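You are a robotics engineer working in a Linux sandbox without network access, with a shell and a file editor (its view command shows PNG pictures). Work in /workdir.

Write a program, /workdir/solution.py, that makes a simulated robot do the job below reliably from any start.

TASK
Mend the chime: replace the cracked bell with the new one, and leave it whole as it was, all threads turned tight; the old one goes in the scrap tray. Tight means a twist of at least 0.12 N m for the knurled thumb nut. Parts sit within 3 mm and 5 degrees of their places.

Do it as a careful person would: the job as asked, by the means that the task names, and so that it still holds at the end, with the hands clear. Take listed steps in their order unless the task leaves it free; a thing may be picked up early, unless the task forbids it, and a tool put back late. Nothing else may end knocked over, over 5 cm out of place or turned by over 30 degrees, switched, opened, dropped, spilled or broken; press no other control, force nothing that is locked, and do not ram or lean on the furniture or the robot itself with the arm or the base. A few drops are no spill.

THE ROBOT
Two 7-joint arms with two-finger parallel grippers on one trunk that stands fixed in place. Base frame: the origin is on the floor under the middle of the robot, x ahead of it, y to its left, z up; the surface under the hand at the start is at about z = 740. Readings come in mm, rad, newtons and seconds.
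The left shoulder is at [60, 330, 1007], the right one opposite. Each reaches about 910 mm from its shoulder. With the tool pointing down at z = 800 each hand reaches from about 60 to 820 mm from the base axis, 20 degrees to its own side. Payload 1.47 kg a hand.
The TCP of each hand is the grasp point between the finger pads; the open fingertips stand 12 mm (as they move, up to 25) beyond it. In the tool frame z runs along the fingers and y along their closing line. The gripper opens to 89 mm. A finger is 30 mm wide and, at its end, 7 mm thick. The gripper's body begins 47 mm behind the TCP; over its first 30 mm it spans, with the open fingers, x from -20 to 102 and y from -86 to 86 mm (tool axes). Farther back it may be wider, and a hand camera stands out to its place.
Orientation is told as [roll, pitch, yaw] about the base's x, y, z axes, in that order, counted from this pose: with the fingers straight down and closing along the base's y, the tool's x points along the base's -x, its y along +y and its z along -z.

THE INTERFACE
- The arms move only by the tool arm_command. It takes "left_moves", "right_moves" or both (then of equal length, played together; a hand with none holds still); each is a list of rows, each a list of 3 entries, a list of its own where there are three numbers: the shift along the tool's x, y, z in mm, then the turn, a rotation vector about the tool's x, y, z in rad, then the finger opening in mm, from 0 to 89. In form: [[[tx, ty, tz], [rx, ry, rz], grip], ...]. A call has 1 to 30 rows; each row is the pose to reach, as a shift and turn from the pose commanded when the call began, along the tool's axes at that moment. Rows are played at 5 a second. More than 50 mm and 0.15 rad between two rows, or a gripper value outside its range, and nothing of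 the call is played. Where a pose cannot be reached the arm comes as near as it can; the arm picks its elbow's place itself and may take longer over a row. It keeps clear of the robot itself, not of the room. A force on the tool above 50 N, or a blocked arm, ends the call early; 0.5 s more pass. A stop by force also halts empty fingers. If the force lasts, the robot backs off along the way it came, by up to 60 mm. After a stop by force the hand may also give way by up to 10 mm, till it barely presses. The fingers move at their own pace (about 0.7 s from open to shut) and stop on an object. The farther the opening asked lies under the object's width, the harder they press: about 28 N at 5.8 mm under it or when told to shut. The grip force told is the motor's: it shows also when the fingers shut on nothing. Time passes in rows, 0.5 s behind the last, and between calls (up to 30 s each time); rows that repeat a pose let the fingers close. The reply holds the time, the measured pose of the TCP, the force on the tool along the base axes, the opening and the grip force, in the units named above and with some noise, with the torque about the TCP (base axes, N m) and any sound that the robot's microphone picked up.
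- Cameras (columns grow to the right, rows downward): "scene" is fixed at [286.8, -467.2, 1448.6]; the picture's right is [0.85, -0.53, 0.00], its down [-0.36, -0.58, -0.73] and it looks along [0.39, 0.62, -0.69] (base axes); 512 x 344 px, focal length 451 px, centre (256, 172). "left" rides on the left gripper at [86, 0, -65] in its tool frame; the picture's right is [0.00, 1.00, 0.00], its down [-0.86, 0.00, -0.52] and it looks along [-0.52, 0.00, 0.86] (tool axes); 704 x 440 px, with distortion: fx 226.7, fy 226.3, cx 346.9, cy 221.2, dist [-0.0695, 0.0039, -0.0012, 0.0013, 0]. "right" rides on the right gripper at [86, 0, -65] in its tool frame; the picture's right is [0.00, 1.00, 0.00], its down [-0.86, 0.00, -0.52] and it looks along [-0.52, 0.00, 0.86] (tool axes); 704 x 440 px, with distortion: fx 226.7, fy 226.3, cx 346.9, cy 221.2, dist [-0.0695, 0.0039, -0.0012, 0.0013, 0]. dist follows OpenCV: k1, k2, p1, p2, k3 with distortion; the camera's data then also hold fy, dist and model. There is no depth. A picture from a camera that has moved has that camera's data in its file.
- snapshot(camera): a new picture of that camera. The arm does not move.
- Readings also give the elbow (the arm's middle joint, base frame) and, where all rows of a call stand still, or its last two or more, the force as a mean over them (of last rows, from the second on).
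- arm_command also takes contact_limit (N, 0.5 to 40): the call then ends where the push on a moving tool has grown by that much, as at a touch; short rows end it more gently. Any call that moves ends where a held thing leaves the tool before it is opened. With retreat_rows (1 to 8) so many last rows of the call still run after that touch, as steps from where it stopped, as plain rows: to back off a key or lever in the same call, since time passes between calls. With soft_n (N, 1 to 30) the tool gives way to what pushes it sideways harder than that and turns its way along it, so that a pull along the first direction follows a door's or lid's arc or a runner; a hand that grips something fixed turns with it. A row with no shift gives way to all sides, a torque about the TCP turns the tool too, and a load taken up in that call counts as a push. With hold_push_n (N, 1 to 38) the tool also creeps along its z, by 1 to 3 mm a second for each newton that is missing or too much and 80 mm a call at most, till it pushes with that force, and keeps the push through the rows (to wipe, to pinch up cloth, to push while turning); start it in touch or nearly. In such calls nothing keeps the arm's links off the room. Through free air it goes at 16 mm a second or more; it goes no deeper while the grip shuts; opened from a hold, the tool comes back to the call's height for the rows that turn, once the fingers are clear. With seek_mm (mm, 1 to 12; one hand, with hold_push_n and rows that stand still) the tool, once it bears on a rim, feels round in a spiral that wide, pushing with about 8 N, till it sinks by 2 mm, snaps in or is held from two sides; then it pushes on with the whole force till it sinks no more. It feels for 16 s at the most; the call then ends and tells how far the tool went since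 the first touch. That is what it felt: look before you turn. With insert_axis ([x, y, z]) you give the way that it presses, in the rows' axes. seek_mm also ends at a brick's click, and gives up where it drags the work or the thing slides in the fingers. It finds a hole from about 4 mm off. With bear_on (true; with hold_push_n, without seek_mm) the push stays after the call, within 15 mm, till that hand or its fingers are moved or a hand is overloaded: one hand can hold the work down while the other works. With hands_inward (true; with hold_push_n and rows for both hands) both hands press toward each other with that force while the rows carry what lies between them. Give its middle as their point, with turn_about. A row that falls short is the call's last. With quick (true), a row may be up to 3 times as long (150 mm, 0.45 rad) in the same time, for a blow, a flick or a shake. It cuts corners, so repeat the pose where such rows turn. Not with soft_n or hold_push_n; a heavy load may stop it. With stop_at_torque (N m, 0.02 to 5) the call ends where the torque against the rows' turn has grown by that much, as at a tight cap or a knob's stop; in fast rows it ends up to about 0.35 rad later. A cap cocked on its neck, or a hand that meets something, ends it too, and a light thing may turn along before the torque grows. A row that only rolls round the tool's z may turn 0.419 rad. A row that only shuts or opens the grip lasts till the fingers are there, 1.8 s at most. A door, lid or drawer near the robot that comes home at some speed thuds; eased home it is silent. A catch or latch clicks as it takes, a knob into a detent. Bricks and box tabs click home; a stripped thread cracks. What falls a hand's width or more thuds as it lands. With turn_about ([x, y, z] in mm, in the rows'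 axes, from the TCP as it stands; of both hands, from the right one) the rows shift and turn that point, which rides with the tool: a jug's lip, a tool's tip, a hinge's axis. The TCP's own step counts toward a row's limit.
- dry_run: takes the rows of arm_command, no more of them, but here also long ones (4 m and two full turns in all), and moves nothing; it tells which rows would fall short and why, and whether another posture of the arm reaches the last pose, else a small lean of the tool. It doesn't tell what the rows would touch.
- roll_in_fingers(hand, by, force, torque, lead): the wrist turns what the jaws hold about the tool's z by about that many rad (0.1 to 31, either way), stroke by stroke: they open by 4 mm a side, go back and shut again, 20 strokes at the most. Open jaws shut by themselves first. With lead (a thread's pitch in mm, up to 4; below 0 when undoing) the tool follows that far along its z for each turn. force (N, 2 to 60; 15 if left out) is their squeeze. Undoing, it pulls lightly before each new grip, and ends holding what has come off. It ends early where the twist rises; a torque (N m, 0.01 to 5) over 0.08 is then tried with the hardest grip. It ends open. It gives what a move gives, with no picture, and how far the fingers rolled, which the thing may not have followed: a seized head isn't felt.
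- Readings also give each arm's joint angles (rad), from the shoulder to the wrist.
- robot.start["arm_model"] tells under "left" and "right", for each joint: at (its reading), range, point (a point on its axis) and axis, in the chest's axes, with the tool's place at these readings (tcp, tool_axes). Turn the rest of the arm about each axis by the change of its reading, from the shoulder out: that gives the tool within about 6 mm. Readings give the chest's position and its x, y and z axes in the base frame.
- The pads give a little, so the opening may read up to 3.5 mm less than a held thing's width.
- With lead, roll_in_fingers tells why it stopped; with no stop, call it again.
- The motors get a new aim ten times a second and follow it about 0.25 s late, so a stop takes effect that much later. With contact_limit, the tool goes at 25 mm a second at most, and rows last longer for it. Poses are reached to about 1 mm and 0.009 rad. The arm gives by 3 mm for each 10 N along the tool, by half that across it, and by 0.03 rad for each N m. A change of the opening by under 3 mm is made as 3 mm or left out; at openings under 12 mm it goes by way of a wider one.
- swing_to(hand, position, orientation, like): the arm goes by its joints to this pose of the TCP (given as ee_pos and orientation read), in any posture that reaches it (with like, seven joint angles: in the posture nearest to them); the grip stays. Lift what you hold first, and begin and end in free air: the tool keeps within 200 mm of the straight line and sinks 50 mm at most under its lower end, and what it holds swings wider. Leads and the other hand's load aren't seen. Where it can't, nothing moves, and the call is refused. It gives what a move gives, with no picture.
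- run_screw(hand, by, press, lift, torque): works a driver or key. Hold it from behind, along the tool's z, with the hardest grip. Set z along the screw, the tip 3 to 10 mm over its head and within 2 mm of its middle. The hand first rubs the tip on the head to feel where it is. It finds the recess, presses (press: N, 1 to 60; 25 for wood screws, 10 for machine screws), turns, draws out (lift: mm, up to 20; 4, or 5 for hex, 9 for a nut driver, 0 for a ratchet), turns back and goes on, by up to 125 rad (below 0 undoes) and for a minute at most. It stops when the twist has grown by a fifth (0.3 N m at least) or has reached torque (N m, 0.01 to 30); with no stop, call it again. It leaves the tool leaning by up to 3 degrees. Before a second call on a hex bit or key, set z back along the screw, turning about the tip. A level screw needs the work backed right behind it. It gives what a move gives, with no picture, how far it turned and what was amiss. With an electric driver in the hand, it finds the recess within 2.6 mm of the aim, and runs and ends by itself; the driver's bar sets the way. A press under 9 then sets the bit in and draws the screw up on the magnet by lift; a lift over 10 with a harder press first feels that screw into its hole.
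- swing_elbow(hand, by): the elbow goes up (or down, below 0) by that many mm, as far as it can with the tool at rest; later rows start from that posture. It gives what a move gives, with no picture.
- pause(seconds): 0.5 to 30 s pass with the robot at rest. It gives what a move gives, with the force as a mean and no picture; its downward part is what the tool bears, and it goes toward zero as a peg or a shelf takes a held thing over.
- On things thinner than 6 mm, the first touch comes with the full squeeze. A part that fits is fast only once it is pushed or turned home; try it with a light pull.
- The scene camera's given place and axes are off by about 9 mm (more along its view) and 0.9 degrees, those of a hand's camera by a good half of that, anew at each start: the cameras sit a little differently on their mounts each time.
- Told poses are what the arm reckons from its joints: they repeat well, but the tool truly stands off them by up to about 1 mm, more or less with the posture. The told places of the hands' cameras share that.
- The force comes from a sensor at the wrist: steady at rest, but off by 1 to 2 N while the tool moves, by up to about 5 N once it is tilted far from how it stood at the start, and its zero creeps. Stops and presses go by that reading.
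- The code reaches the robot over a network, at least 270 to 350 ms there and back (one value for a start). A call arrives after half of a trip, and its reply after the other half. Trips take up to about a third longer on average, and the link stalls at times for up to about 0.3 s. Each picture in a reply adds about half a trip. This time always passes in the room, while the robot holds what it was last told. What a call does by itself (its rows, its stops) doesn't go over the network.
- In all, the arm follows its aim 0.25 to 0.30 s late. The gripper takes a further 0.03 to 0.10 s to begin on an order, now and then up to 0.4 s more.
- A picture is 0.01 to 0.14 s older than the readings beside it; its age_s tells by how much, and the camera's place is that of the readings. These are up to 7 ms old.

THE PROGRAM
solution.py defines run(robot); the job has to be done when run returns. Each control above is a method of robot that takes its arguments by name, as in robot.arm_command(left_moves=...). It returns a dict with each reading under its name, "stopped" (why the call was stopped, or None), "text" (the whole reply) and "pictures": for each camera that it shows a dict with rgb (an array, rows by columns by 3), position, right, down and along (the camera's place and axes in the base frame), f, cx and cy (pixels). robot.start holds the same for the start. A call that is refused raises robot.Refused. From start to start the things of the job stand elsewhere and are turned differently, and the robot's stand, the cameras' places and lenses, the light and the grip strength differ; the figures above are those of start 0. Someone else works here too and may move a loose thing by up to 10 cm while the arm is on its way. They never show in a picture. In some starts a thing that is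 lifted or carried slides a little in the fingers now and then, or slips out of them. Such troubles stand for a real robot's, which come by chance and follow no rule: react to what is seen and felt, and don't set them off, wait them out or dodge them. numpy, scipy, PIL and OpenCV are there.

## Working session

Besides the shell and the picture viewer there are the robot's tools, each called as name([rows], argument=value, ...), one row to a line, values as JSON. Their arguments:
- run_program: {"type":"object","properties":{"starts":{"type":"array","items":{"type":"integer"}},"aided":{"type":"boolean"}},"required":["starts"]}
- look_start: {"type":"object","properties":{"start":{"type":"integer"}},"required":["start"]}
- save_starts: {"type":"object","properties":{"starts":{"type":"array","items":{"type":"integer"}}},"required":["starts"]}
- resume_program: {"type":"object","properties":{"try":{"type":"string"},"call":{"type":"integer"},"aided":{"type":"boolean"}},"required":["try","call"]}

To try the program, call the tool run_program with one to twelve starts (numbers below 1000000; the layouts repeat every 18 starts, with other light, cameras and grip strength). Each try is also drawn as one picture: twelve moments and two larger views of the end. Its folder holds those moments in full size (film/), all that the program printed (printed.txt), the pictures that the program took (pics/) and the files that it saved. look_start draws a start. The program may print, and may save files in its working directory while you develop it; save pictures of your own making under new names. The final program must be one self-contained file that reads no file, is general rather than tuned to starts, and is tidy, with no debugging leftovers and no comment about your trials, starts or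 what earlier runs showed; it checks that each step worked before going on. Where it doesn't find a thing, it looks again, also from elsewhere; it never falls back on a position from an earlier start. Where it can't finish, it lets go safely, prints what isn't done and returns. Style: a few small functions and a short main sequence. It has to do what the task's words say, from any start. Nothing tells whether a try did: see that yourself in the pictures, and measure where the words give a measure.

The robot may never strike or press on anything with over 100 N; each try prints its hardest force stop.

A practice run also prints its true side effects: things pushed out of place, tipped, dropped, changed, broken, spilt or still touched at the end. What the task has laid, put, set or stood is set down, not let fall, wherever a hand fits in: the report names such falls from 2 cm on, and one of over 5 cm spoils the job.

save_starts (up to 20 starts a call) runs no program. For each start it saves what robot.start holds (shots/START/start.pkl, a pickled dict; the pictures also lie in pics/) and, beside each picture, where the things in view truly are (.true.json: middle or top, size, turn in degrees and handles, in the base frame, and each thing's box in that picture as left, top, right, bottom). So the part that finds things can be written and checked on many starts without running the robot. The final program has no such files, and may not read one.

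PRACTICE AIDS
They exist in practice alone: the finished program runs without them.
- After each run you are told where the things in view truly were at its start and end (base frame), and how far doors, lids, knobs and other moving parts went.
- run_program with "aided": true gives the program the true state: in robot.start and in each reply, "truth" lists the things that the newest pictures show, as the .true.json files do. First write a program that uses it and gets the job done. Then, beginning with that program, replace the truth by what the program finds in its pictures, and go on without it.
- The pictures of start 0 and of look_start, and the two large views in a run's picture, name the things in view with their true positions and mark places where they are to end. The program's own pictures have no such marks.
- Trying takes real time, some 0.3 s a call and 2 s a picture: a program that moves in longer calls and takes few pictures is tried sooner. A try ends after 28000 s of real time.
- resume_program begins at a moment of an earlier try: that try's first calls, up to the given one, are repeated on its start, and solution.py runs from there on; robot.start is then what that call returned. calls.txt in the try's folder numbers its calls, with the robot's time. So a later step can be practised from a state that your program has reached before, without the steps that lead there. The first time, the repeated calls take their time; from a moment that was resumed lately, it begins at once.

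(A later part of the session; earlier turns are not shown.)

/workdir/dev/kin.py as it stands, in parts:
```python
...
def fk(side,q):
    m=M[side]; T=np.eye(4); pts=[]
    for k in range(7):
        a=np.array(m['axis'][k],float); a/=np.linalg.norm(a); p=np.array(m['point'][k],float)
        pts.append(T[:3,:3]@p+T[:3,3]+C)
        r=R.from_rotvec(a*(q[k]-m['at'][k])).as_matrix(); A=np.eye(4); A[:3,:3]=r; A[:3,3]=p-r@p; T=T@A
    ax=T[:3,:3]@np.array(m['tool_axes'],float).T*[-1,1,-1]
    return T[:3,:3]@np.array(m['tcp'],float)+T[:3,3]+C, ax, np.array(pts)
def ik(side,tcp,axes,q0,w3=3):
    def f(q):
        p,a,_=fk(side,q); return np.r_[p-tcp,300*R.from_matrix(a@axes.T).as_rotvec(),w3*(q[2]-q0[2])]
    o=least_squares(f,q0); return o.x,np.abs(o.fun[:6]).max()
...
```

```bash
cd /workdir && head -3 runs/023_start52/calls.txt; grep -v " fit " runs/023_start52/log.txt | cut -c1-260 | sed 's/put_on>take>//' | head -150
```

```text
1 2.2 s swing_to
2 4.4 s swing_to
3 5.7 s pause
[1|748] mv l  [681.2 160.3 843.7] [ 0.39 -0.34  0.47] F [-7.7 -4.6  4.5] w 42.4 gf 1.2 el 330 hardest press of base, trunk or arm so far: 57 N stops so far: 3, the hardest at 59 N
[2|748] pic 1  new bell[566, -20, 751]t180 boxwood s[587, 283, 747]t90 smallest [607, 164, 749]t0 red fibre[649, 281, 744]t0 knurled t[651, 220, 746]t0 cracked b[783, 312, 755]t0
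[3|748] pic 2  new bell[566, -20, 751]t180 boxwood s[587, 283, 747]t90 smallest [607, 164, 749]t0 red fibre[649, 281, 744]t0 knurled t[651, 220, 746]t0 cracked b[783, 312, 755]t0
[4|751] mv l fetch>locate>search>hover>to_height>move [686.8 177.6 935.9] [ 0.01 -0.    0.58] F [0.2 0.1 0.2] w 88.3 gf 0.0 el 395 hardest press of base, trunk or arm so far: 57 N stops so far: 3, the hardest at 59 N
[5|754] mv l fetch>locate>search>hover>move [574.8 -18.4 934.6] [ 0.01  0.   -0.12] F [0.3 0.1 0.3] w 88.3 gf 0.0 el 324 hardest press of base, trunk or arm so far: 57 N stops so far: 3, the hardest at 59 N
[5|754] MISHAP fetch>locate>search>hover>move>_minit the left hand did not get to its place
[6|755] mv l fetch>locate>search>hover>to_height>move [574.8 -18.3 937.5] [-0.    0.   -0.12] F [ 0.3 -0.1  0.1] w 88.3 gf 0.1 el 327 hardest press of base, trunk or arm so far: 57 N stops so far: 3, the hardest at 59 N
[7|756] mv l fetch>locate>search>hover>move [566.2 -20.1 937.2] [-0.    0.   -0.16] F [ 0.2 -0.2  0. ] w 88.3 gf 0.0 el 331 hardest press of base, trunk or arm so far: 57 N stops so far: 3, the hardest at 59 N
[8|758] mv l fetch>locate>search>look [566.4 -20.  937.5] [-0.    0.   -0.16] F [ 0.3 -0.3  0.1] w 88.3 gf 0.1 el 331 hardest press of base, trunk or arm so far: 57 N stops so far: 3, the hardest at 59 N
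[9|758] pic 3 fetch>locate>search>look new bell[566, -20, 751]t180 boxwood s[587, 283, 747]t90 smallest [607, 164, 749]t0 red fibre[649, 281, 744]t0 knurled t[651, 220, 746]t0 cracked b[783, 312, 755]t0
[9|758] sight fetch>locate>search>pick_out new bell [604.45 162.97 739.46] [0. 0. 1.] 0.53
[9|758] sight fetch>locate>search>pick_out new bell [565.22 -18.98 739.46] [-0. -0. -1.] 1.20
[9|758] sight fetch>locate>search>pick_out new bell [939.84 321.64 739.46] [0. 0. 1.] 0.00
[9|758] sight fetch>locate>search>pick_out new bell [1039.69  140.47  739.46] [0. 0. 1.] 0.00
[9|758] sight fetch>locate>search>pick_out new bell [955.45 110.85 739.46] [0. 0. 1.] 0.00
[10|760] mv l fetch>pick_up>descend>hover>move [565.5 -19.5 934.5] [-0.    0.   -0.16] F [ 0.  -0.1  0.4] w 70.5 gf 0.1 el 333 hardest press of base, trunk or arm so far: 57 N stops so far: 3, the hardest at 59 N
[11|761] mv l fetch>pick_up>descend>grasp_yaw>look [565.6 -19.5 934.6] [-0.    0.   -0.16] F [-0.1 -0.1  0.2] w 70.5 gf 0.1 el 333 hardest press of base, trunk or arm so far: 57 N stops so far: 3, the hardest at 59 N
[12|761] pic 4 fetch>pick_up>descend>grasp_yaw>look new bell[566, -20, 751]t180 boxwood s[587, 283, 747]t90 smallest [607, 164, 749]t0 red fibre[649, 281, 744]t0 knurled t[651, 220, 746]t0 cracked b[783, 312, 755]t0
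[13|763] mv l fetch>pick_up>descend>hover>move [565.6 -19.5 934.6] [-0.    0.   -0.16] F [-0.2  0.   0.1] w 70.5 gf 0.1 el 333 hardest press of base, trunk or arm so far: 57 N stops so far: 3, the hardest at 59 N
[14|765] mv l fetch>pick_up>descend>move [564.8 -18.8 851.5] [-0.    0.   -0.16] F [0.2 0.  0.3] w 70.5 gf 0.0 el 348 hardest press of base, trunk or arm so far: 57 N stops so far: 3, the hardest at 59 N
[15|766] mv l fetch>pick_up>descend>look [564.7 -18.9 851.7] [-0.    0.   -0.16] F [0.1 0.1 0.2] w 70.5 gf 0.1 el 348 hardest press of base, trunk or arm so far: 57 N stops so far: 3, the hardest at 59 N
[16|766] pic 5 fetch>pick_up>descend>look new bell[566, -20, 751]t180 boxwood s[587, 283, 747]t90 smallest [607, 164, 749]t0 red fibre[649, 281, 744]t0 knurled t[651, 220, 746]t0 cracked b[783, 312, 755]t0
[16|766] sight fetch>pick_up>descend new bell [565.49 -18.95 739.46] [-0. -0. -1.] 1.01
[17|768] mv l fetch>pick_up>descend>move [564.8 -19.2 797.1] [-0.    0.   -0.16] F [ 0.3 -0.1  0.2] w 70.5 gf 0.1 el 351 hardest press of base, trunk or arm so far: 57 N stops so far: 3, the hardest at 59 N
[18|770] mv l fetch>pick_up>descend>look [564.9 -19.4 797. ] [-0.    0.   -0.16] F [0.1 0.1 0.1] w 70.5 gf 0.0 el 351 hardest press of base, trunk or arm so far: 57 N stops so far: 3, the hardest at 59 N
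[19|770] pic 6 fetch>pick_up>descend>look new bell[566, -20, 751]t180 boxwood s[587, 283, 747]t90 smallest [607, 164, 749]t0 red fibre[649, 281, 744]t0 knurled t[651, 220, 746]t0 cracked b[783, 312, 755]t0
[19|770] sight fetch>pick_up>descend new bell [565.37 -19.39 739.46] [-0. -0. -1.] 0.98
[20|772] mv l fetch>pick_up>move [565.3 -19.1 771.6] [-0.    0.   -0.16] F [0.2 0.1 0.4] w 70.5 gf 0.2 el 351 hardest press of base, trunk or arm so far: 57 N stops so far: 3, the hardest at 59 N
[21|774] mv l fetch>pick_up>look [565.4 -19.1 771.8] [-0.    0.   -0.16] F [0.3 0.  0.3] w 70.5 gf 0.1 el 351 hardest press of base, trunk or arm so far: 57 N stops so far: 3, the hardest at 59 N
[22|774] pic 7 fetch>pick_up>look new bell[566, -20, 751]t180 boxwood s[587, 283, 747]t90 smallest [607, 164, 749]t0 red fibre[649, 281, 744]t0 knurled t[651, 220, 746]t0 cracked b[783, 312, 755]t0
[23|776] mv l fetch>pick_up>settle>move [565.4 -19.1 771.8] [-0.    0.   -0.16] F [0.2 0.1 0.2] w 70.5 gf 0.0 el 351 hardest press of base, trunk or arm so far: 57 N stops so far: 3, the hardest at 59 N
[24|777] mv l fetch>pick_up>shut_on>move [565.4 -19.2 771.9] [-0.    0.   -0.16] F [0.2 0.1 0.4] w 54.0 gf 24.9 el 351 hardest press of base, trunk or arm so far: 57 N stops so far: 3, the hardest at 59 N
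[25|780] mv l fetch>turn_over>hover>to_height>move [565.5 -19.4 944.9] [-0.    0.   -0.16] F [ 0.1 -0.1 -1. ] w 54.0 gf 24.6 el 330 hardest press of base, trunk or arm so far: 57 N stops so far: 3, the hardest at 59 N
[26|784] mv l fetch>turn_over>hover>move [ 604.7   19.3 1016.8] [0.01 0.   1.93] F [ 0.1 -0.2 -0.8] w 54.0 gf 25.2 el 310 hardest press of base, trunk or arm so far: 57 N stops so far: 3, the hardest at 59 N
[27|788] mv l fetch>turn_over>move [ 629.  -108.5  984.2] [1.57 1.17 3.14] F [ 0.2  0.1 -1. ] w 54.0 gf 24.8 el 399 hardest press of base, trunk or arm so far: 57 N stops so far: 3, the hardest at 59 N
[28|792] mv r fetch>turn_over>move [ 629.5 -201.8  985. ] [1.57 0.4  0.  ] F [-0.3 -1.6 -0.7] w 70.9 gf 0.0 el -561 hardest press of base, trunk or arm so far: 57 N stops so far: 3, the hardest at 59 N
[29|795] mv r fetch>turn_over>move [ 629.1 -142.   984.9] [ 1.57  0.4  -0.  ] F [-0.2 -1.5 -0.6] w 70.9 gf 0.1 el -561 hardest press of base, trunk or arm so far: 57 N stops so far: 3, the hardest at 59 N
[30|797] mv r fetch>turn_over>shut_on>move [ 629.1 -142.1  984.6] [ 1.57  0.4  -0.  ] F [-0.2 -1.8 -0.7] w 54.0 gf 24.7 el -561 hardest press of base, trunk or arm so far: 57 N stops so far: 3, the hardest at 59 N
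[31|798] mv l fetch>turn_over>release>move [ 629.3 -108.3  984.6] [1.57 1.17 3.14] F [0.3 0.3 0.2] w 65.5 gf 0.1 el 400 hardest press of base, trunk or arm so far: 57 N stops so far: 3, the hardest at 59 N
[32|800] mv l fetch>turn_over>move [629.1 -47.7 984.5] [1.57 1.17 3.14] F [-0.1  0.   0. ] w 65.5 gf 0.1 el 453 hardest press of base, trunk or arm so far: 57 N stops so far: 3, the hardest at 59 N
[33|803] mv l fetch>turn_over>withdraw>swing [ 619.   309.8 1067.6] [-0.    0.    0.41] F [0.2 0.1 0. ] w 65.5 gf 0.1 el 327 hardest press of base, trunk or arm so far: 57 N stops so far: 3, the hardest at 59 N
[34|807] mv r fetch>turn_over>park>hover>move [603.9  20.  935.6] [ 0.   -0.    0.12] F [-0.1  0.7  0.2] w 54.0 gf 25.2 el -280 hardest press of base, trunk or arm so far: 57 N stops so far: 3, the hardest at 59 N
[35|808] mv l fetch>turn_over>park>look [ 619.   309.4 1067. ] [0.   0.   0.41] F [0.3 0.1 0.1] w 65.5 gf 0.0 el 327 hardest press of base, trunk or arm so far: 57 N stops so far: 3, the hardest at 59 N
[36|808] pic 8 fetch>turn_over>park>look boxwood s[587, 283, 747]t90 smallest [607, 164, 749]t0 red fibre[649, 281, 744]t0 knurled t[651, 220, 746]t0 cracked b[783, 312, 755]t0
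[37|810] mv r fetch>turn_over>park>hover>move [604.4  18.2 935. ] [ 0.01 -0.    0.12] F [ 0.2  0.4 -0.1] w 54.0 gf 24.6 el -281 hardest press of base, trunk or arm so far: 57 N stops so far: 3, the hardest at 59 N
[38|813] mv r fetch>turn_over>park>set_down>move [604.1  18.6 781.4] [0.   0.   0.12] F [0.2 0.7 0.3] w 54.0 gf 25.1 el -282 hardest press of base, trunk or arm so far: 57 N stops so far: 3, the hardest at 59 N
[39|817] mv r fetch>turn_over>park>set_down>to_height>move [604.5  18.2 763.8] [0.   0.   0.12] F [0.3 0.5 0.1] w 54.0 gf 24.6 el -281 hardest press of base, trunk or arm so far: 57 N stops so far: 3, the hardest at 59 N stopped in row 19 (right ha
[40|819] mv r fetch>turn_over>park>set_down>release>move [604.5  18.2 763.7] [0.   0.   0.12] F [0.  0.3 0.1] w 65.5 gf 0.0 el -281 hardest press of base, trunk or arm so far: 57 N stops so far: 3, the hardest at 59 N
[41|820] mv r fetch>turn_over>park>set_down>to_height>move [604.   18.4 807. ] [0.   0.   0.12] F [-0.1  0.3 -0.1] w 65.5 gf 0.1 el -283 hardest press of base, trunk or arm so far: 57 N stops so far: 3, the hardest at 59 N
[42|822] mv l fetch>turn_over>park>set_down>look [ 619.   309.6 1067.1] [0.   0.   0.41] F [0.1 0.2 0. ] w 65.5 gf 0.0 el 327 hardest press of base, trunk or arm so far: 57 N stops so far: 3, the hardest at 59 N
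[43|822] pic 9 fetch>turn_over>park>set_down>look new bell[605, 17, 751]t0 boxwood s[587, 283, 747]t90 smallest [607, 164, 749]t0 red fibre[649, 281, 744]t0 knurled t[651, 220, 746]t0 cracked b[783, 312, 755]t0
[43|822] sight fetch>turn_over>park>set_down new bell [609.65  19.2  739.46] [0. 0. 1.] 0.61
[44|824] mv r fetch>turn_over>withdraw>swing>to_height>move [ 603.8   18.2 1012.5] [0.   0.   0.12] F [0.  0.5 0. ] w 65.5 gf 0.1 el -255 hardest press of base, trunk or arm so far: 57 N stops so far: 3, the hardest at 59 N
[45|826] mv r fetch>turn_over>withdraw>swing [ 558.6 -521.2 1057.6] [ 0.    0.   -0.81] F [-0.3  0.2 -0.1] w 65.5 gf 0.1 el -373 hardest press of base, trunk or arm so far: 57 N stops so far: 3, the hardest at 59 N
[46|829] mv l fetch>locate>search>hover>move [603.5  17.6 943.9] [ 0.    0.   -0.07] F [-0.2  0.3 -0.1] w 65.5 gf 0.1 el 249 hardest press of base, trunk or arm so far: 57 N stops so far: 3, the hardest at 59 N
[47|830] mv l fetch>locate>search>look [604.   18.1 943.7] [ 0.    0.   -0.07] F [ 0.  -0.1 -0.2] w 65.5 gf 0.0 el 249 hardest press of base, trunk or arm so far: 57 N stops so far: 3, the hardest at 59 N
[48|830] pic 10 fetch>locate>search>look new bell[605, 17, 751]t0 boxwood s[587, 283, 747]t90 smallest [607, 164, 749]t0 red fibre[649, 281, 744]t0 knurled t[651, 220, 746]t0 cracked b[783, 312, 755]t0
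[48|830] sight fetch>locate>search>pick_out new bell [603.9   18.06 739.46] [0. 0. 1.] 1.13
[48|830] sight fetch>locate>search>pick_out new bell [603.11 162.3  739.46] [0. 0. 1.] 0.49
[48|830] sight fetch>locate>search>pick_out new bell [931.25 -11.25 739.46] [0. 0. 1.] 0.00
[48|830] sight fetch>locate>search>pick_out new bell [786.04 100.42 739.46] [0. 0. 1.] 0.00
[48|830] sight fetch>locate>search>pick_out new bell [944.19 126.48 739.46] [0. 0. 1.] 0.00
[49|832] mv l fetch>pick_up>descend>hover>move [604.   17.7 933.5] [ 0.    0.   -0.07] F [-0.1 -0.1  0.1] w 70.5 gf 0.1 el 249 hardest press of base, trunk or arm so far: 57 N stops so far: 3, the hardest at 59 N
[50|834] mv l fetch>pick_up>descend>grasp_yaw>look [603.9  17.8 933.6] [ 0.    0.   -0.07] F [-0.1 -0.1  0.1] w 70.5 gf 0.1 el 249 hardest press of base, trunk or arm so far: 57 N stops so far: 3, the hardest at 59 N
[51|834] pic 11 fetch>pick_up>descend>grasp_yaw>look new bell[605, 17, 751]t0 boxwood s[587, 283, 747]t90 smallest [607, 164, 749]t0 red fibre[649, 281, 744]t0 knurled t[651, 220, 746]t0 cracked b[783, 312, 755]t0
[52|836] mv l fetch>pick_up>descend>hover>move [603.9  17.8 933.6] [ 0.    0.   -0.07] F [-0.1 -0.1  0.2] w 70.5 gf 0.1 el 249 hardest press of base, trunk or arm so far: 57 N stops so far: 3, the hardest at 59 N
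[53|837] mv l fetch>pick_up>descend>move [603.4  18.  849.9] [ 0.    0.   -0.07] F [0.  0.2 0.1] w 70.5 gf 0.1 el 245 hardest press of base, trunk or arm so far: 57 N stops so far: 3, the hardest at 59 N
[54|839] mv l fetch>pick_up>descend>look [603.5  17.9 850.4] [ 0.    0.   -0.07] F [0.1 0.2 0.1] w 70.5 gf 0.0 el 246 hardest press of base, trunk or arm so far: 57 N stops so far: 3, the hardest at 59 N
[55|839] pic 12 fetch>pick_up>descend>look new bell[605, 17, 751]t0 boxwood s[587, 283, 747]t90 smallest [607, 164, 749]t0 red fibre[649, 281, 744]t0 knurled t[651, 220, 746]t0 cracked b[783, 312, 755]t0
[55|839] sight fetch>pick_up>descend new bell [604.61  17.89 739.46] [0. 0. 1.] 1.02
[56|841] mv l fetch>pick_up>descend>move [604.3  18.2 795. ] [ 0.    0.   -0.07] F [0.1 0.1 0.1] w 70.5 gf 0.1 el 237 hardest press of base, trunk or arm so far: 57 N stops so far: 3, the hardest at 59 N
[57|842] mv l fetch>pick_up>descend>look [604.3  18.  795.3] [ 0.    0.   -0.07] F [0.1 0.1 0. ] w 70.5 gf 0.0 el 237 hardest press of base, trunk or arm so far: 57 N stops so far: 3, the hardest at 59 N
[58|842] pic 13 fetch>pick_up>descend>look new bell[605, 17, 751]t0 boxwood s[587, 283, 747]t90 smallest [607, 164, 749]t0 red fibre[649, 281, 744]t0 knurled t[651, 220, 746]t0 cracked b[783, 312, 755]t0
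[58|842] sight fetch>pick_up>descend new bell [604.44  18.25 739.46] [0. 0. 1.] 0.96
[59|845] mv l fetch>pick_up>move [603.9  18.6 761.3] [ 0.    0.   -0.07] F [0.1 0.  0.1] w 70.5 gf 0.0 el 233 hardest press of base, trunk or arm so far: 57 N stops so far: 3, the hardest at 59 N
[60|846] mv l fetch>pick_up>look [603.9  18.6 761.5] [ 0.    0.   -0.07] F [0.1 0.  0. ] w 70.5 gf 0.0 el 233 hardest press of base, trunk or arm so far: 57 N stops so far: 3, the hardest at 59 N
[61|846] pic 14 fetch>pick_up>look new bell[605, 17, 751]t0 boxwood s[587, 283, 747]t90 smallest [607, 164, 749]t0 red fibre[649, 281, 744]t0 knurled t[651, 220, 746]t0 cracked b[783, 312, 755]t0
[62|848] mv l fetch>pick_up>settle>move [603.9  18.6 761.5] [ 0.    0.   -0.07] F [0.1 0.  0.1] w 70.5 gf 0.0 el 233 hardest press of base, trunk or arm so far: 57 N stops so far: 3, the hardest at 59 N
[63|850] mv l fetch>pick_up>settle>move [605.3  18.6 762.6] [ 0.    0.   -0.07] F [ 0.1  0.1 -0.2] w 70.5 gf 0.0 el 233 hardest press of base, trunk or arm so far: 57 N stops so far: 3, the hardest at 59 N
[64|851] mv l fetch>pick_up>settle>move [604.1  18.7 762.5] [ 0.    0.   -0.07] F [0.  0.1 0. ] w 70.5 gf 0.2 el 234 hardest press of base, trunk or arm so far: 57 N stops so far: 3, the hardest at 59 N
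[65|853] mv l fetch>pick_up>shut_on>move [604.2  18.7 762.6] [ 0.    0.   -0.07] F [0.3 0.1 0.2] w 54.3 gf 24.6 el 234 hardest press of base, trunk or arm so far: 57 N stops so far: 3, the hardest at 59 N
[66|854] mv l fetch>note_hold>look [604.2  18.7 762.6] [ 0.    0.   -0.07] F [0.2 0.  0.1] w 54.3 gf 25.1 el 234 hardest press of base, trunk or arm so far: 57 N stops so far: 3, the hardest at 59 N
[67|854] pic 15 fetch>note_hold>look new bell[605, 18, 751]t0 boxwood s[587, 283, 747]t90 smallest [607, 164, 749]t0 red fibre[649, 281, 744]t0 knurled t[651, 220, 746]t0 cracked b[783, 312, 755]t0
[67|854] HOLD new bell point [  0.44  -0.   -23.14] [  0.26   0.68 -22.68] t0.5 m0.99 [  0.78   0.63 -23.14] t0.0 m0.97
[68|857] mv l put_on>thread_on>over_stand>hover>to_height>move [604.3  17.7 935.5] [ 0.   -0.   -0.07] F [0.2 0.1 0.3] w 0.0 gf 16.8 el 250 heard: thud hardest press of base, trunk or arm so far: 57 N stops so far: 3, the hardest at 59 N stopped in row 8 (left
[68|857] MISHAP put_on>thread_on>over_stand>hover>to_height>move>_minit stopped in row 8 (left hand): the held thing left the tool; the commanded pose is now the measured one
[69|858] mv l fetch>locate>search>hover>move [604.2  17.8 935.3] [ 0.   -0.   -0.07] F [0.1 0.  0. ] w 0.0 gf 16.9 el 250 hardest press of base, trunk or arm so far: 57 N stops so far: 3, the hardest at 59 N
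[70|860] mv l fetch>locate>search>look [604.2  17.8 935.3] [ 0.   -0.   -0.07] F [0.2 0.1 0.1] w 0.0 gf 16.5 el 250 hardest press of base, trunk or arm so far: 57 N stops so far: 3, the hardest at 59 N
[71|860] pic 16 fetch>locate>search>look new bell[548, -47, 751]t180 boxwood s[587, 283, 747]t90 smallest [607, 164, 749]t0 red fibre[649, 281, 744]t0 knurled t[651, 220, 746]t0 cracked b[783, 312, 755]t0
[71|860] sight fetch>locate>search>pick_out new bell [603.   162.38 739.46] [0. 0. 1.] 0.49
[71|860] sight fetch>locate>search>pick_out new bell [547.38 -46.38 739.46] [-0. -0. -1.] 1.20
[71|860] sight fetch>locate>search>pick_out new bell [934.92 318.54 739.46] [0. 0. 1.] 0.00
[71|860] sight fetch>locate>search>pick_out new bell [833.58 126.   739.46] [0. 0. 1.] 0.00
[71|860] sight fetch>locate>search>pick_out new bell [476.63 156.98 739.46] [0. 0. 1.] 0.00
[72|862] mv l fetch>pick_up>descend>hover>move [547.1 -46.7 934.5] [ 0.   0.  -0.2] F [0.2 0.2 0. ] w 71.2 gf 0.0 el 236 hardest press of base, trunk or arm so far: 57 N stops so far: 3, the hardest at 59 N
[73|864] mv l fetch>pick_up>descend>grasp_yaw>look [547.5 -46.2 934.4] [ 0.   0.  -0.2] F [0.3 0.3 0.1] w 71.2 gf 0.0 el 236 hardest press of base, trunk or arm so far: 57 N stops so far: 3, the hardest at 59 N
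[74|864] pic 17 fetch>pick_up>descend>grasp_yaw>look new bell[548, -47, 751]t180 boxwood s[587, 283, 747]t90 smallest [607, 164, 749]t0 red fibre[649, 281, 744]t0 knurled t[651, 220, 746]t0 cracked b[783, 312, 755]t0
[75|865] mv l fetch>pick_up>descend>hover>move [547.5 -46.2 934.5] [ 0.   0.  -0.2] F [0.3 0.3 0.1] w 71.2 gf 0.0 el 236 hardest press of base, trunk or arm so far: 57 N stops so far: 3, the hardest at 59 N
[76|867] mv l fetch>pick_up>descend>move [547.6 -46.2 851.3] [ 0.   0.  -0.2] F [0.1 0.  0. ] w 71.2 gf 0.0 el 230 hardest press of base, trunk or arm so far: 57 N stops so far: 3, the hardest at 59 N
[77|868] mv l fetch>pick_up>descend>look [547.6 -46.3 851.7] [ 0.   0.  -0.2] F [0.2 0.  0. ] w 71.2 gf 0.0 el 230 hardest press of base, trunk or arm so far: 57 N stops so far: 3, the hardest at 59 N
[78|868] pic 18 fetch>pick_up>descend>look new bell[548, -47, 751]t180 boxwood s[587, 283, 747]t90 smallest [607, 164, 749]t0 red fibre[649, 281, 744]t0 knurled t[651, 220, 746]t0 cracked b[783, 312, 755]t0
[78|868] sight fetch>pick_up>descend new bell [547.22 -46.28 739.46] [-0. -0. -1.] 0.96
[79|870] mv l fetch>pick_up>descend>move [546.9 -46.1 796.2] [ 0.   0.  -0.2] F [ 0.1  0.2 -0.3] w 71.2 gf 0.0 el 223 hardest press of base, trunk or arm so far: 57 N stops so far: 3, the hardest at 59 N
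[80|872] mv l fetch>pick_up>descend>look [547.1 -46.1 796.5] [ 0.   0.  -0.2] F [ 0.1  0.1 -0.2] w 71.2 gf 0.2 el 223 hardest press of base, trunk or arm so far: 57 N stops so far: 3, the hardest at 59 N
[81|872] pic 19 fetch>pick_up>descend>look new bell[548, -47, 751]t180 boxwood s[587, 283, 747]t90 smallest [607, 164, 749]t0 red fibre[649, 281, 744]t0 knurled t[651, 220, 746]t0 cracked b[783, 312, 755]t0
[81|872] sight fetch>pick_up>descend new bell [547.38 -46.16 739.46] [-0. -0. -1.] 1.02
[82|875] mv l fetch>pick_up>move [547.4 -46.1 771.4] [ 0.   0.  -0.2] F [0.2 0.  0.3] w 71.2 gf 0.1 el 219 hardest press of base, trunk or arm so far: 57 N stops so far: 3, the hardest at 59 N
[83|876] mv l fetch>pick_up>look [547.5 -46.2 771.8] [ 0.   0.  -0.2] F [ 0.3 -0.1  0.3] w 71.2 gf 0.0 el 219 hardest press of base, trunk or arm so far: 57 N stops so far: 3, the hardest at 59 N
[84|876] pic 20 fetch>pick_up>look new bell[548, -47, 751]t180 boxwood s[587, 283, 747]t90 smallest [607, 164, 749]t0 red fibre[649, 281, 744]t0 knurled t[651, 220, 746]t0 cracked b[783, 312, 755]t0
[85|878] mv l fetch>pick_up>settle>move [547.5 -46.2 771.8] [ 0.   0.  -0.2] F [0.1 0.1 0.4] w 71.2 gf 0.2 el 219 hardest press of base, trunk or arm so far: 57 N stops so far: 3, the hardest at 59 N
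[86|879] mv l fetch>pick_up>settle>move [548.  -45.4 771.8] [ 0.   0.  -0.2] F [0.2 0.  0.3] w 71.2 gf 0.0 el 219 hardest press of base, trunk or arm so far: 57 N stops so far: 3, the hardest at 59 N
[87|880] mv l fetch>pick_up>settle>move [547.2 -46.1 770.5] [ 0.   0.  -0.2] F [0.1 0.1 0.2] w 71.2 gf 0.0 el 219 hardest press of base, trunk or arm so far: 57 N stops so far: 3, the hardest at 59 N
[88|882] mv l fetch>pick_up>shut_on>move [547.2 -46.1 770.8] [ 0.    0.   -0.21] F [0.  0.  0.3] w 54.3 gf 25.6 el 219 hardest press of base, trunk or arm so far: 57 N stops so far: 3, the hardest at 59 N
[89|885] mv l fetch>turn_over>hover>to_height>move [547.  -45.9 944.4] [ 0.    0.   -0.21] F [ 0.2  0.1 -1.1] w 53.6 gf 23.5 el 237 hardest press of base, trunk or arm so far: 57 N stops so far: 3, the hardest at 59 N
[90|889] mv l fetch>turn_over>hover>move [ 604.7   19.  1015.7] [-0.    0.    1.93] F [ 0.1  0.1 -0.8] w 53.6 gf 24.0 el 230 hardest press of base, trunk or arm so far: 57 N stops so far: 3, the hardest at 59 N
[91|893] mv l fetch>turn_over>move [ 628.9 -109.   984.6] [1.57 1.17 3.14] F [ 0.1 -0.2 -1.1] w 53.6 gf 23.5 el 302 hardest press of base, trunk or arm so far: 57 N stops so far: 3, the hardest at 59 N
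[92|897] mv r fetch>turn_over>move [ 631.9 -201.7  984.3] [1.57 0.4  0.  ] F [-0.3 -1.6 -0.7] w 70.9 gf 0.1 el -559 hardest press of base, trunk or arm so far: 57 N stops so far: 3, the hardest at 59 N
[93|900] mv r fetch>turn_over>move [ 631.2 -141.7  983.5] [ 1.57  0.4  -0.  ] F [-0.1 -1.4 -0.7] w 70.9 gf 0.0 el -560 hardest press of base, trunk or arm so far: 57 N stops so far: 3, the hardest at 59 N
[94|902] mv r fetch>turn_over>shut_on>move [ 631.  -141.6  983.3] [1.57 0.4  0.  ] F [-0.5 -1.3 -0.6] w 53.6 gf 24.2 el -560 hardest press of base, trunk or arm so far: 57 N stops so far: 3, the hardest at 59 N
[95|904] mv l fetch>turn_over>release>move [ 629.  -108.9  984.6] [1.56 1.17 3.14] F [0.2 0.2 0.3] w 65.2 gf 0.1 el 302 hardest press of base, trunk or arm so far: 57 N stops so far: 3, the hardest at 59 N
[96|905] mv l fetch>turn_over>move [628.7 -48.5 984.6] [1.56 1.17 3.14] F [-0.1  0.2  0.2] w 65.2 gf 0.0 el 329 hardest press of base, trunk or arm so far: 57 N stops so far: 3, the hardest at 59 N
[97|908] mv l fetch>turn_over>withdraw>swing [ 619.2  310.5 1065.6] [0.   0.   0.42] F [ 0.  -0.2  0.2] w 65.2 gf 0.0 el 330 hardest press of base, trunk or arm so far: 57 N stops so far: 3, the hardest at 59 N
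[98|911] mv r fetch>turn_over>park>hover>move [608.5  20.8 933.6] [-0.   -0.    0.12] F [ 0.1  0.4 -0.1] w 53.6 gf 25.4 el -275 hardest press of base, trunk or arm so far: 57 N stops so far: 3, the hardest at 59 N
[99|913] mv l fetch>turn_over>park>look [ 619.3  309.7 1065.9] [0.   0.01 0.42] F [-0.1 -0.1  0.1] w 65.2 gf 0.1 el 329 hardest press of base, trunk or arm so far: 57 N stops so far: 3, the hardest at 59 N
[100|913] pic 21 fetch>turn_over>park>look boxwood s[587, 283, 747]t90 smallest [607, 164, 749]t0 red fibre[649, 281, 744]t0 knurled t[651, 220, 746]t0 cracked b[783, 312, 755]t0
[101|915] mv r fetch>turn_over>park>hover>move [608.5  19.1 933.2] [-0.   -0.    0.12] F [0.3 0.3 0. ] w 53.6 gf 25.3 el -276 hardest press of base, trunk or arm so far: 57 N stops so far: 3, the hardest at 59 N
[102|917] mv r fetch>turn_over>park>set_down>move [609.2  18.2 780.3] [-0.   -0.    0.12] F [0.3 0.3 0. ] w 53.6 gf 25.1 el -280 hardest press of base, trunk or arm so far: 57 N stops so far: 3, the hardest at 59 N
[103|922] mv r fetch>turn_over>park>set_down>to_height>move [609.9  18.8 763.1] [-0.   -0.    0.12] F [0.  0.5 0.3] w 53.6 gf 24.1 el -278 hardest press of base, trunk or arm so far: 57 N stops so far: 3, the hardest at 59 N stopped in row 19 (righ
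[104|923] mv r fetch>turn_over>park>set_down>release>move [609.1  19.2 763.1] [-0.   -0.    0.12] F [0.1 0.1 0. ] w 65.2 gf 0.1 el -278 hardest press of base, trunk or arm so far: 57 N stops so far: 3, the hardest at 59 N
[105|924] mv r fetch>turn_over>park>set_down>to_height>move [609.1  18.4 806.9] [0.   0.   0.12] F [ 0.4  0.1 -0.2] w 65.2 gf 0.0 el -282 hardest press of base, trunk or arm so far: 57 N stops so far: 3, the hardest at 59 N
[106|926] mv l fetch>turn_over>park>set_down>look [ 619.3  309.7 1065.9] [0.   0.   0.42] F [0.1 0.1 0.3] w 65.2 gf 0.0 el 329 hardest press of base, trunk or arm so far: 57 N stops so far: 3, the hardest at 59 N
[107|926] pic 22 fetch>turn_over>park>set_down>look new bell[608, 18, 751]t0 boxwood s[587, 283, 747]t90 smallest [607, 164, 749]t0 red fibre[649, 281, 744]t0 knurled t[651, 220, 746]t0 cracked b[783, 312, 755]t0
[107|926] sight fetch>turn_over>park>set_down new bell [611.76  18.94 739.46] [0. 0. 1.] 0.61
[108|928] mv r fetch>turn_over>withdraw>swing>to_height>move [ 609.2   17.8 1012.7] [0.01 0.   0.12] F [0.3 0.2 0.2] w 65.2 gf 0.1 el -251 hardest press of base, trunk or arm so far: 57 N stops so far: 3, the hardest at 59 N
[109|931] mv r fetch>turn_over>withdraw>swing [ 560.5 -519.1 1056.6] [ 0.    0.   -0.81] F [ 0.3  0.5 -0.2] w 65.2 gf 0.0 el -373 hardest press of base, trunk or arm so far: 57 N stops so far: 3, the hardest at 59 N
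[110|934] mv l fetch>locate>search>hover>move [603.6  16.9 943.9] [-0.    0.   -0.07] F [0.  0.1 0.2] w 65.2 gf 0.1 el 252 hardest press of base, trunk or arm so far: 57 N stops so far: 3, the hardest at 59 N
[111|935] mv l fetch>locate>search>look [603.6  17.1 943.9] [-0.    0.   -0.07] F [0.1 0.  0.1] w 65.2 gf 0.0 el 252 hardest press of base, trunk or arm so far: 57 N stops so far: 3, the hardest at 59 N
[112|935] pic 23 fetch>locate>search>look new bell[608, 18, 751]t0 boxwood s[587, 283, 747]t90 smallest [607, 164, 749]t0 red fibre[649, 281, 744]t0 knurled t[651, 220, 746]t0 cracked b[783, 312, 755]t0
[112|935] sight fetch>locate>search>pick_out new bell [606.93  18.24 739.46] [0. 0. 1.] 1.17
[112|935] sight fetch>locate>search>pick_out new bell [603.31 162.03 739.46] [0. 0. 1.] 0.51
[112|935] sight fetch>locate>search>pick_out new bell [931.89 -11.1  739.46] [0. 0. 1.] 0.00
[112|935] sight fetch>locate>search>pick_out new bell [789.57 100.21 739.46] [0. 0. 1.] 0.00
[112|935] sight fetch>locate>search>pick_out new bell [945.82 122.08 739.46] [0. 0. 1.] 0.00
[113|937] mv l fetch>pick_up>descend>hover>move [606.   17.9 935. ] [-0.    0.   -0.07] F [0.  0.1 0.2] w 71.2 gf 0.1 el 251 hardest press of base, trunk or arm so far: 57 N stops so far: 3, the hardest at 59 N
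[114|939] mv l fetch>pick_up>descend>grasp_yaw>look [605.9  17.8 935.1] [-0.    0.   -0.07] F [0.  0.  0.2] w 71.2 gf 0.0 el 251 hardest press of base, trunk or arm so far: 57 N stops so far: 3, the hardest at 59 N
[115|939] pic 24 fetch>pick_up>descend>grasp_yaw>look new bell[608, 18, 751]t0 boxwood s[587, 283, 747]t90 smallest [607, 164, 749]t0 red fibre[649, 281, 744]t0 knurled t[651, 220, 746]t0 cracked b[783, 312, 755]t0
[116|940] mv l fetch>pick_up>descend>hover>move [606.   17.8 935.1] [-0.    0.   -0.07] F [0.1 0.  0. ] w 71.2 gf 0.1 el 251 hardest press of base, trunk or arm so far: 57 N stops so far: 3, the hardest at 59 N
[117|942] mv l fetch>pick_up>descend>move [606.7  17.  851.7] [-0.    0.   -0.07] F [0.2 0.  0.3] w 71.2 gf 0.0 el 248 hardest press of base, trunk or arm so far: 57 N stops so far: 3, the hardest at 59 N
[118|943] mv l fetch>pick_up>descend>look [606.4  17.5 851.6] [-0.    0.   -0.07] F [-0.1  0.2  0.1] w 71.2 gf 0.0 el 248 hardest press of base, trunk or arm so far: 57 N stops so far: 3, the hardest at 59 N
[119|943] pic 25 fetch>pick_up>descend>look new bell[608, 18, 751]t0 boxwood s[587, 283, 747]t90 smallest [607, 164, 749]t0 red fibre[649, 281, 744]t0 knurled t[651, 220, 746]t0 cracked b[783, 312, 755]t0
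```

```bash
cd /workdir && cat > dev/lg.sh <<'E'
#!/bin/bash
# usage: lg.sh run from to [grep-pattern]
awk -F'[][|]' -v a=$2 -v b=$3 '$2>=a && $2<=b' /workdir/runs/$1/log.txt | grep -E "${4:-.}" | sed -E 's/ hardest press of base, trunk or arm so far: ([0-9]+) N/ HP\1/; s/ stops so far: [0-9]+, the hardest at ([0-9]+) N/ ST\1/; s/(put_on|take_off|scrap)>take>//; s/>(to_height>)?move / /; s/stopped in row ([0-9]+) \([a-z ]+\)/row\1/; s/ +/ /g; s/\[ /[/g; s/; the commanded pose is now the measured one//; s/>_minit//' | cut -c1-${W:-190}
E
chmod +x dev/lg.sh; dev/lg.sh 023_start52 140 200 'sight|MISH|pic|relay.*hover'
```

```text
[144|976] pic 31 put_on>thread_on>look boxwood s[587, 283, 747]t90 smallest [607, 164, 749]t0 red fibre[649, 281, 744]t0 knurled t[651, 220, 746]t0 cracked b[783, 312, 755]t0
[152|993] pic 32 put_on>check_seated>over_stand>look boxwood s[587, 283, 747]t90 smallest [607, 164, 749]t0 red fibre[649, 281, 744]t0 knurled t[651, 220, 746]t0 cracked b[783, 312, 755]t0
[155|996] pic 33 fetch>locate>search>look boxwood s[587, 283, 747]t90 smallest [607, 164, 749]t0 red fibre[649, 281, 744]t0 knurled t[651, 220, 746]t0 cracked b[783, 312, 755]t0
[155|996] sight fetch>locate>search>pick_out spacer [584.86 283.34 739.46] [-0.39 0.92 0. ] 0.72
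[155|996] sight fetch>locate>search>pick_out spacer [1044.24 107.94 739.46] [-0.69 0.72 0. ] 0.89
[155|996] sight fetch>locate>search>pick_out spacer [607.67 165.71 739.46] [1. 0.02 0. ] 0.64
[155|996] sight fetch>locate>search>pick_out spacer [599.88 153.86 739.46] [-0.85 0.52 0. ] 0.60
[155|996] sight fetch>locate>search>pick_out spacer [604.67 164.9 739.46] [0. 0. 1.] 0.84
[158|1006] mv r fetch>relay>calibrate>hover [628.2 48.7 1023.5] [0.04 -0.07 0.14] F [0.2 0.5 -0.2] w 88.7 gf 0.0 el -209 HP57 ST59
[160|1007] pic 34 fetch>relay>calibrate>look boxwood s[587, 283, 747]t90 smallest [607, 164, 749]t0 red fibre[649, 281, 744]t0 knurled t[651, 220, 746]t0 cracked b[783, 312, 755]t0
[161|1009] mv r fetch>relay>calibrate>hover [629.6 49.3 943.1] [0. -0. 0.14] F [0.2 0.5 -0.1] w 88.7 gf 0.2 el -209 HP57 ST59
[163|1011] pic 35 fetch>relay>calibrate>look boxwood s[587, 283, 747]t90 smallest [607, 164, 749]t0 red fibre[649, 281, 744]t0 knurled t[651, 220, 746]t0 cracked b[783, 312, 755]t0
[164|1015] mv r fetch>relay>calibrate>hover [628.8 49.8 942.4] [0. -0. -0.86] F [0.3 0.3 0. ] w 88.7 gf 0.0 el -202 HP57 ST59
[166|1016] pic 36 fetch>relay>calibrate>look boxwood s[587, 283, 747]t90 smallest [607, 164, 749]t0 red fibre[649, 281, 744]t0 knurled t[651, 220, 746]t0 cracked b[783, 312, 755]t0
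```

```bash
cd /workdir && cat > dev/t12.py <<'E'
from kin import *
def rv(v): return R.from_rotvec(v).as_matrix()
for side,lean,yaw,q0s in (('left',-np.pi/2,np.pi/2+0.4,[[-0.2,0.8,j3,1.5,1.3,0.6,-2] for j3 in (0,0.4,0.8)]),('right',np.pi/2,-0.4,[[-1,1.5,j3,1.8,-0.5,0.8,-2.5] for j3 in (0.5,1,1.5)])):
  for q0 in q0s:
    for sx,sy in ((620,40),(670,-10),(720,90)):
        ax=rv([lean,0,0])@rv([0,0,yaw]); m=np.array([sx-90,sy-230,985.]); tcp=m+ax[:,2]*(32 if side=='left' else 62)
        q,e=ik(side,tcp,ax,np.array(q0,float)); print(side,sx,sy,q,round(e,1),fk(side,q)[2][3].round(),round(fk(side,q)[2][3][1]-sy))
E
cd dev && python t12.py
```

```text
left 620 40 [ 0.52  0.52 -0.    1.85  1.96  1.22 -2.04] 0.0 [ 226.  235. 1235.] 195
left 670 -10 [ 0.56  0.72 -0.    1.53  1.95  1.15 -1.93] 0.0 [ 258.  206. 1192.] 216
left 720 90 [ 0.36  0.72 -0.    1.54  1.8   1.3  -1.89] 0.0 [ 278.  248. 1192.] 158
left 620 40 [ 0.19  0.56  0.4   1.84  1.84  1.07 -2.09] 0.0 [ 249.  273. 1230.] 233
left 670 -10 [ 0.28  0.76  0.4   1.51  1.76  0.97 -1.98] 0.0 [ 283.  245. 1185.] 255
left 720 90 [ 0.07  0.76  0.4   1.53  1.61  1.12 -1.91] 0.0 [ 295.  292. 1186.] 202
left 620 40 [-0.12  0.68  0.8   1.83  1.7   0.87 -2.13] 0.0 [ 276.  318. 1211.] 278
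left 670 -10 [ 0.02  0.89  0.8   1.51  1.53  0.76 -1.99] 0.0 [ 310.  286. 1162.] 296
left 720 90 [-0.18  0.89  0.8   1.53  1.36  0.9  -1.89] 0.0 [ 314.  338. 1163.] 248
right 620 40 [-0.82  0.48  0.5   2.    1.15  1.65 -3.58] 0.0 [ 199. -441. 1246.] -481
right 670 -10 [-0.83  0.67  0.5   1.72  1.07  1.68 -3.47] 0.0 [ 226. -474. 1208.] -464
right 720 90 [-0.6   0.72  0.5   1.66  1.19  1.52 -3.44] 0.0 [ 261. -438. 1198.] -528
right 620 40 [-1.23  0.69  1.    2.03  0.94  1.4  -3.46] 0.0 [ 172. -511. 1216.] -551
right 670 -10 [-1.18  0.9   1.    1.76  0.77  1.43 -3.31] 0.0 [ 194. -542. 1167.] -532
right 720 90 [-0.94  0.94  1.    1.69  0.86  1.25 -3.3 ] 0.0 [ 245. -509. 1156.] -599
right 620 40 [-1.52  1.5   1.5   2.1   0.09  1.   -2.86] 0.0 [ 126. -620. 1026.] -660
right 670 -10 [-1.41  1.53  1.5   1.81  0.06  1.17 -2.83] 0.0 [ 160. -610. 1017.] -600
right 720 90 [-1.15  1.53  1.5   1.74  0.08  0.98 -2.83] 0.0 [ 228. -576. 1016.] -666
```

```bash
cd /workdir && cat > dev/t12.py <<'E'
from kin import *
def rv(v): return R.from_rotvec(v).as_matrix()
def tips(side,q): p,a,_=fk(side,q); return p-25*a[:,2]
for sx,sy in ((620,40),(670,-10),(720,90)):
  for side,lean,yaw,q0,home in (('left',-np.pi/2,np.pi,[0.5,0.65,0,1.6,1.9,1.2,-0.8],[sx-115,sy-70,985]),('left',-np.pi/2,np.pi,[0.5,0.65,0,1.6,1.9,1.2,-0.8],[sx-100,sy+220,1035]),('right',np.pi/2,-np.pi/2,[-0.4,0.55,0,1.75,1.3,1.85,-2.4],[560,-520,1035])):
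        ax=rv([lean,0,0])@rv([0,0,yaw]); m=np.array([sx-90,sy-230,985.]); tcp=m+ax[:,2]*(32 if side=='left' else 62)
        q,e=ik(side,tcp,ax,np.array(q0,float)); print(side,sx,sy,q,round(e,1),fk(side,q)[2][3].round())
        sg=1 if side=='left' else -1; b=np.arctan2(home[1]-330*sg,home[0]-60)
        qh,e=ik(side,np.array(home)+[0,0,25],rv([0,0,b+0.45*sg]),np.array([-b*sg,0.3,0,1.4,0,1.45,-2.7]))
        print('   ',np.array([tips(side,qh+(q-qh)*t)-m for t in np.linspace(0,1,6)]).round().tolist())
E
cd dev && python t12.py
```

```text
left 620 40 [ 0.52  0.52 -0.    1.85  1.96  1.22 -0.87] 0.0 [ 226.  235. 1235.]
    [[-25.0, 160.0, -0.0], [-79.0, 108.0, -33.0], [-108.0, 57.0, -35.0], [-103.0, 17.0, -20.0], [-64.0, -2.0, -4.0], [0.0, 7.0, -0.0]]
left 620 40 [ 0.52  0.52 -0.    1.85  1.96  1.22 -0.87] 0.0 [ 226.  235. 1235.]
    [[-10.0, 450.0, 50.0], [-25.0, 322.0, 14.0], [-39.0, 208.0, 6.0], [-42.0, 117.0, 11.0], [-28.0, 50.0, 14.0], [0.0, 7.0, -0.0]]
right 620 40 [-0.38  0.43  0.    1.99  1.28  1.82 -2.46] 0.0 [ 219. -393. 1251.]
    [[30.0, -330.0, 50.0], [11.0, -253.0, -6.0], [-7.0, -177.0, -33.0], [-16.0, -111.0, -36.0], [-14.0, -63.0, -22.0], [0.0, -37.0, 0.0]]
left 670 -10 [ 0.56  0.72  0.    1.53  1.95  1.15 -0.76] 0.0 [ 258.  206. 1192.]
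    [[-25.0, 160.0, -0.0], [-77.0, 99.0, -29.0], [-106.0, 45.0, -28.0], [-101.0, 7.0, -11.0], [-62.0, -8.0, 3.0], [0.0, 7.0, -0.0]]
left 670 -10 [ 0.56  0.72  0.    1.53  1.95  1.15 -0.76] 0.0 [ 258.  206. 1192.]
    [[-10.0, 450.0, 50.0], [-25.0, 320.0, 16.0], [-39.0, 206.0, 8.0], [-41.0, 115.0, 13.0], [-27.0, 49.0, 15.0], [0.0, 7.0, -0.0]]
right 670 -10 [-0.44  0.62 -0.    1.7   1.26  1.89 -2.37] 0.0 [ 252. -420. 1216.]
    [[-20.0, -280.0, 50.0], [-30.0, -213.0, -3.0], [-36.0, -147.0, -30.0], [-34.0, -91.0, -34.0], [-21.0, -53.0, -21.0], [0.0, -37.0, 0.0]]
left 720 90 [ 0.36  0.72  0.    1.54  1.8   1.3  -0.72] 0.0 [ 278.  248. 1192.]
    [[-25.0, 160.0, -0.0], [-67.0, 103.0, -34.0], [-90.0, 51.0, -40.0], [-86.0, 13.0, -28.0], [-54.0, -4.0, -10.0], [0.0, 7.0, -0.0]]
left 720 90 [ 0.36  0.72  0.    1.54  1.8   1.3  -0.72] 0.0 [ 278.  248. 1192.]
    [[-10.0, 450.0, 50.0], [-16.0, 323.0, 9.0], [-27.0, 210.0, -5.0], [-30.0, 118.0, -3.0], [-22.0, 51.0, 3.0], [0.0, 7.0, -0.0]]
right 720 90 [-0.23  0.66 -0.    1.64  1.42  1.74 -2.31] 0.0 [ 275. -380. 1207.]
    [[-70.0, -380.0, 50.0], [-61.0, -290.0, -0.0], [-54.0, -203.0, -25.0], [-44.0, -127.0, -28.0], [-26.0, -71.0, -16.0], [-0.0, -37.0, 0.0]]
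```

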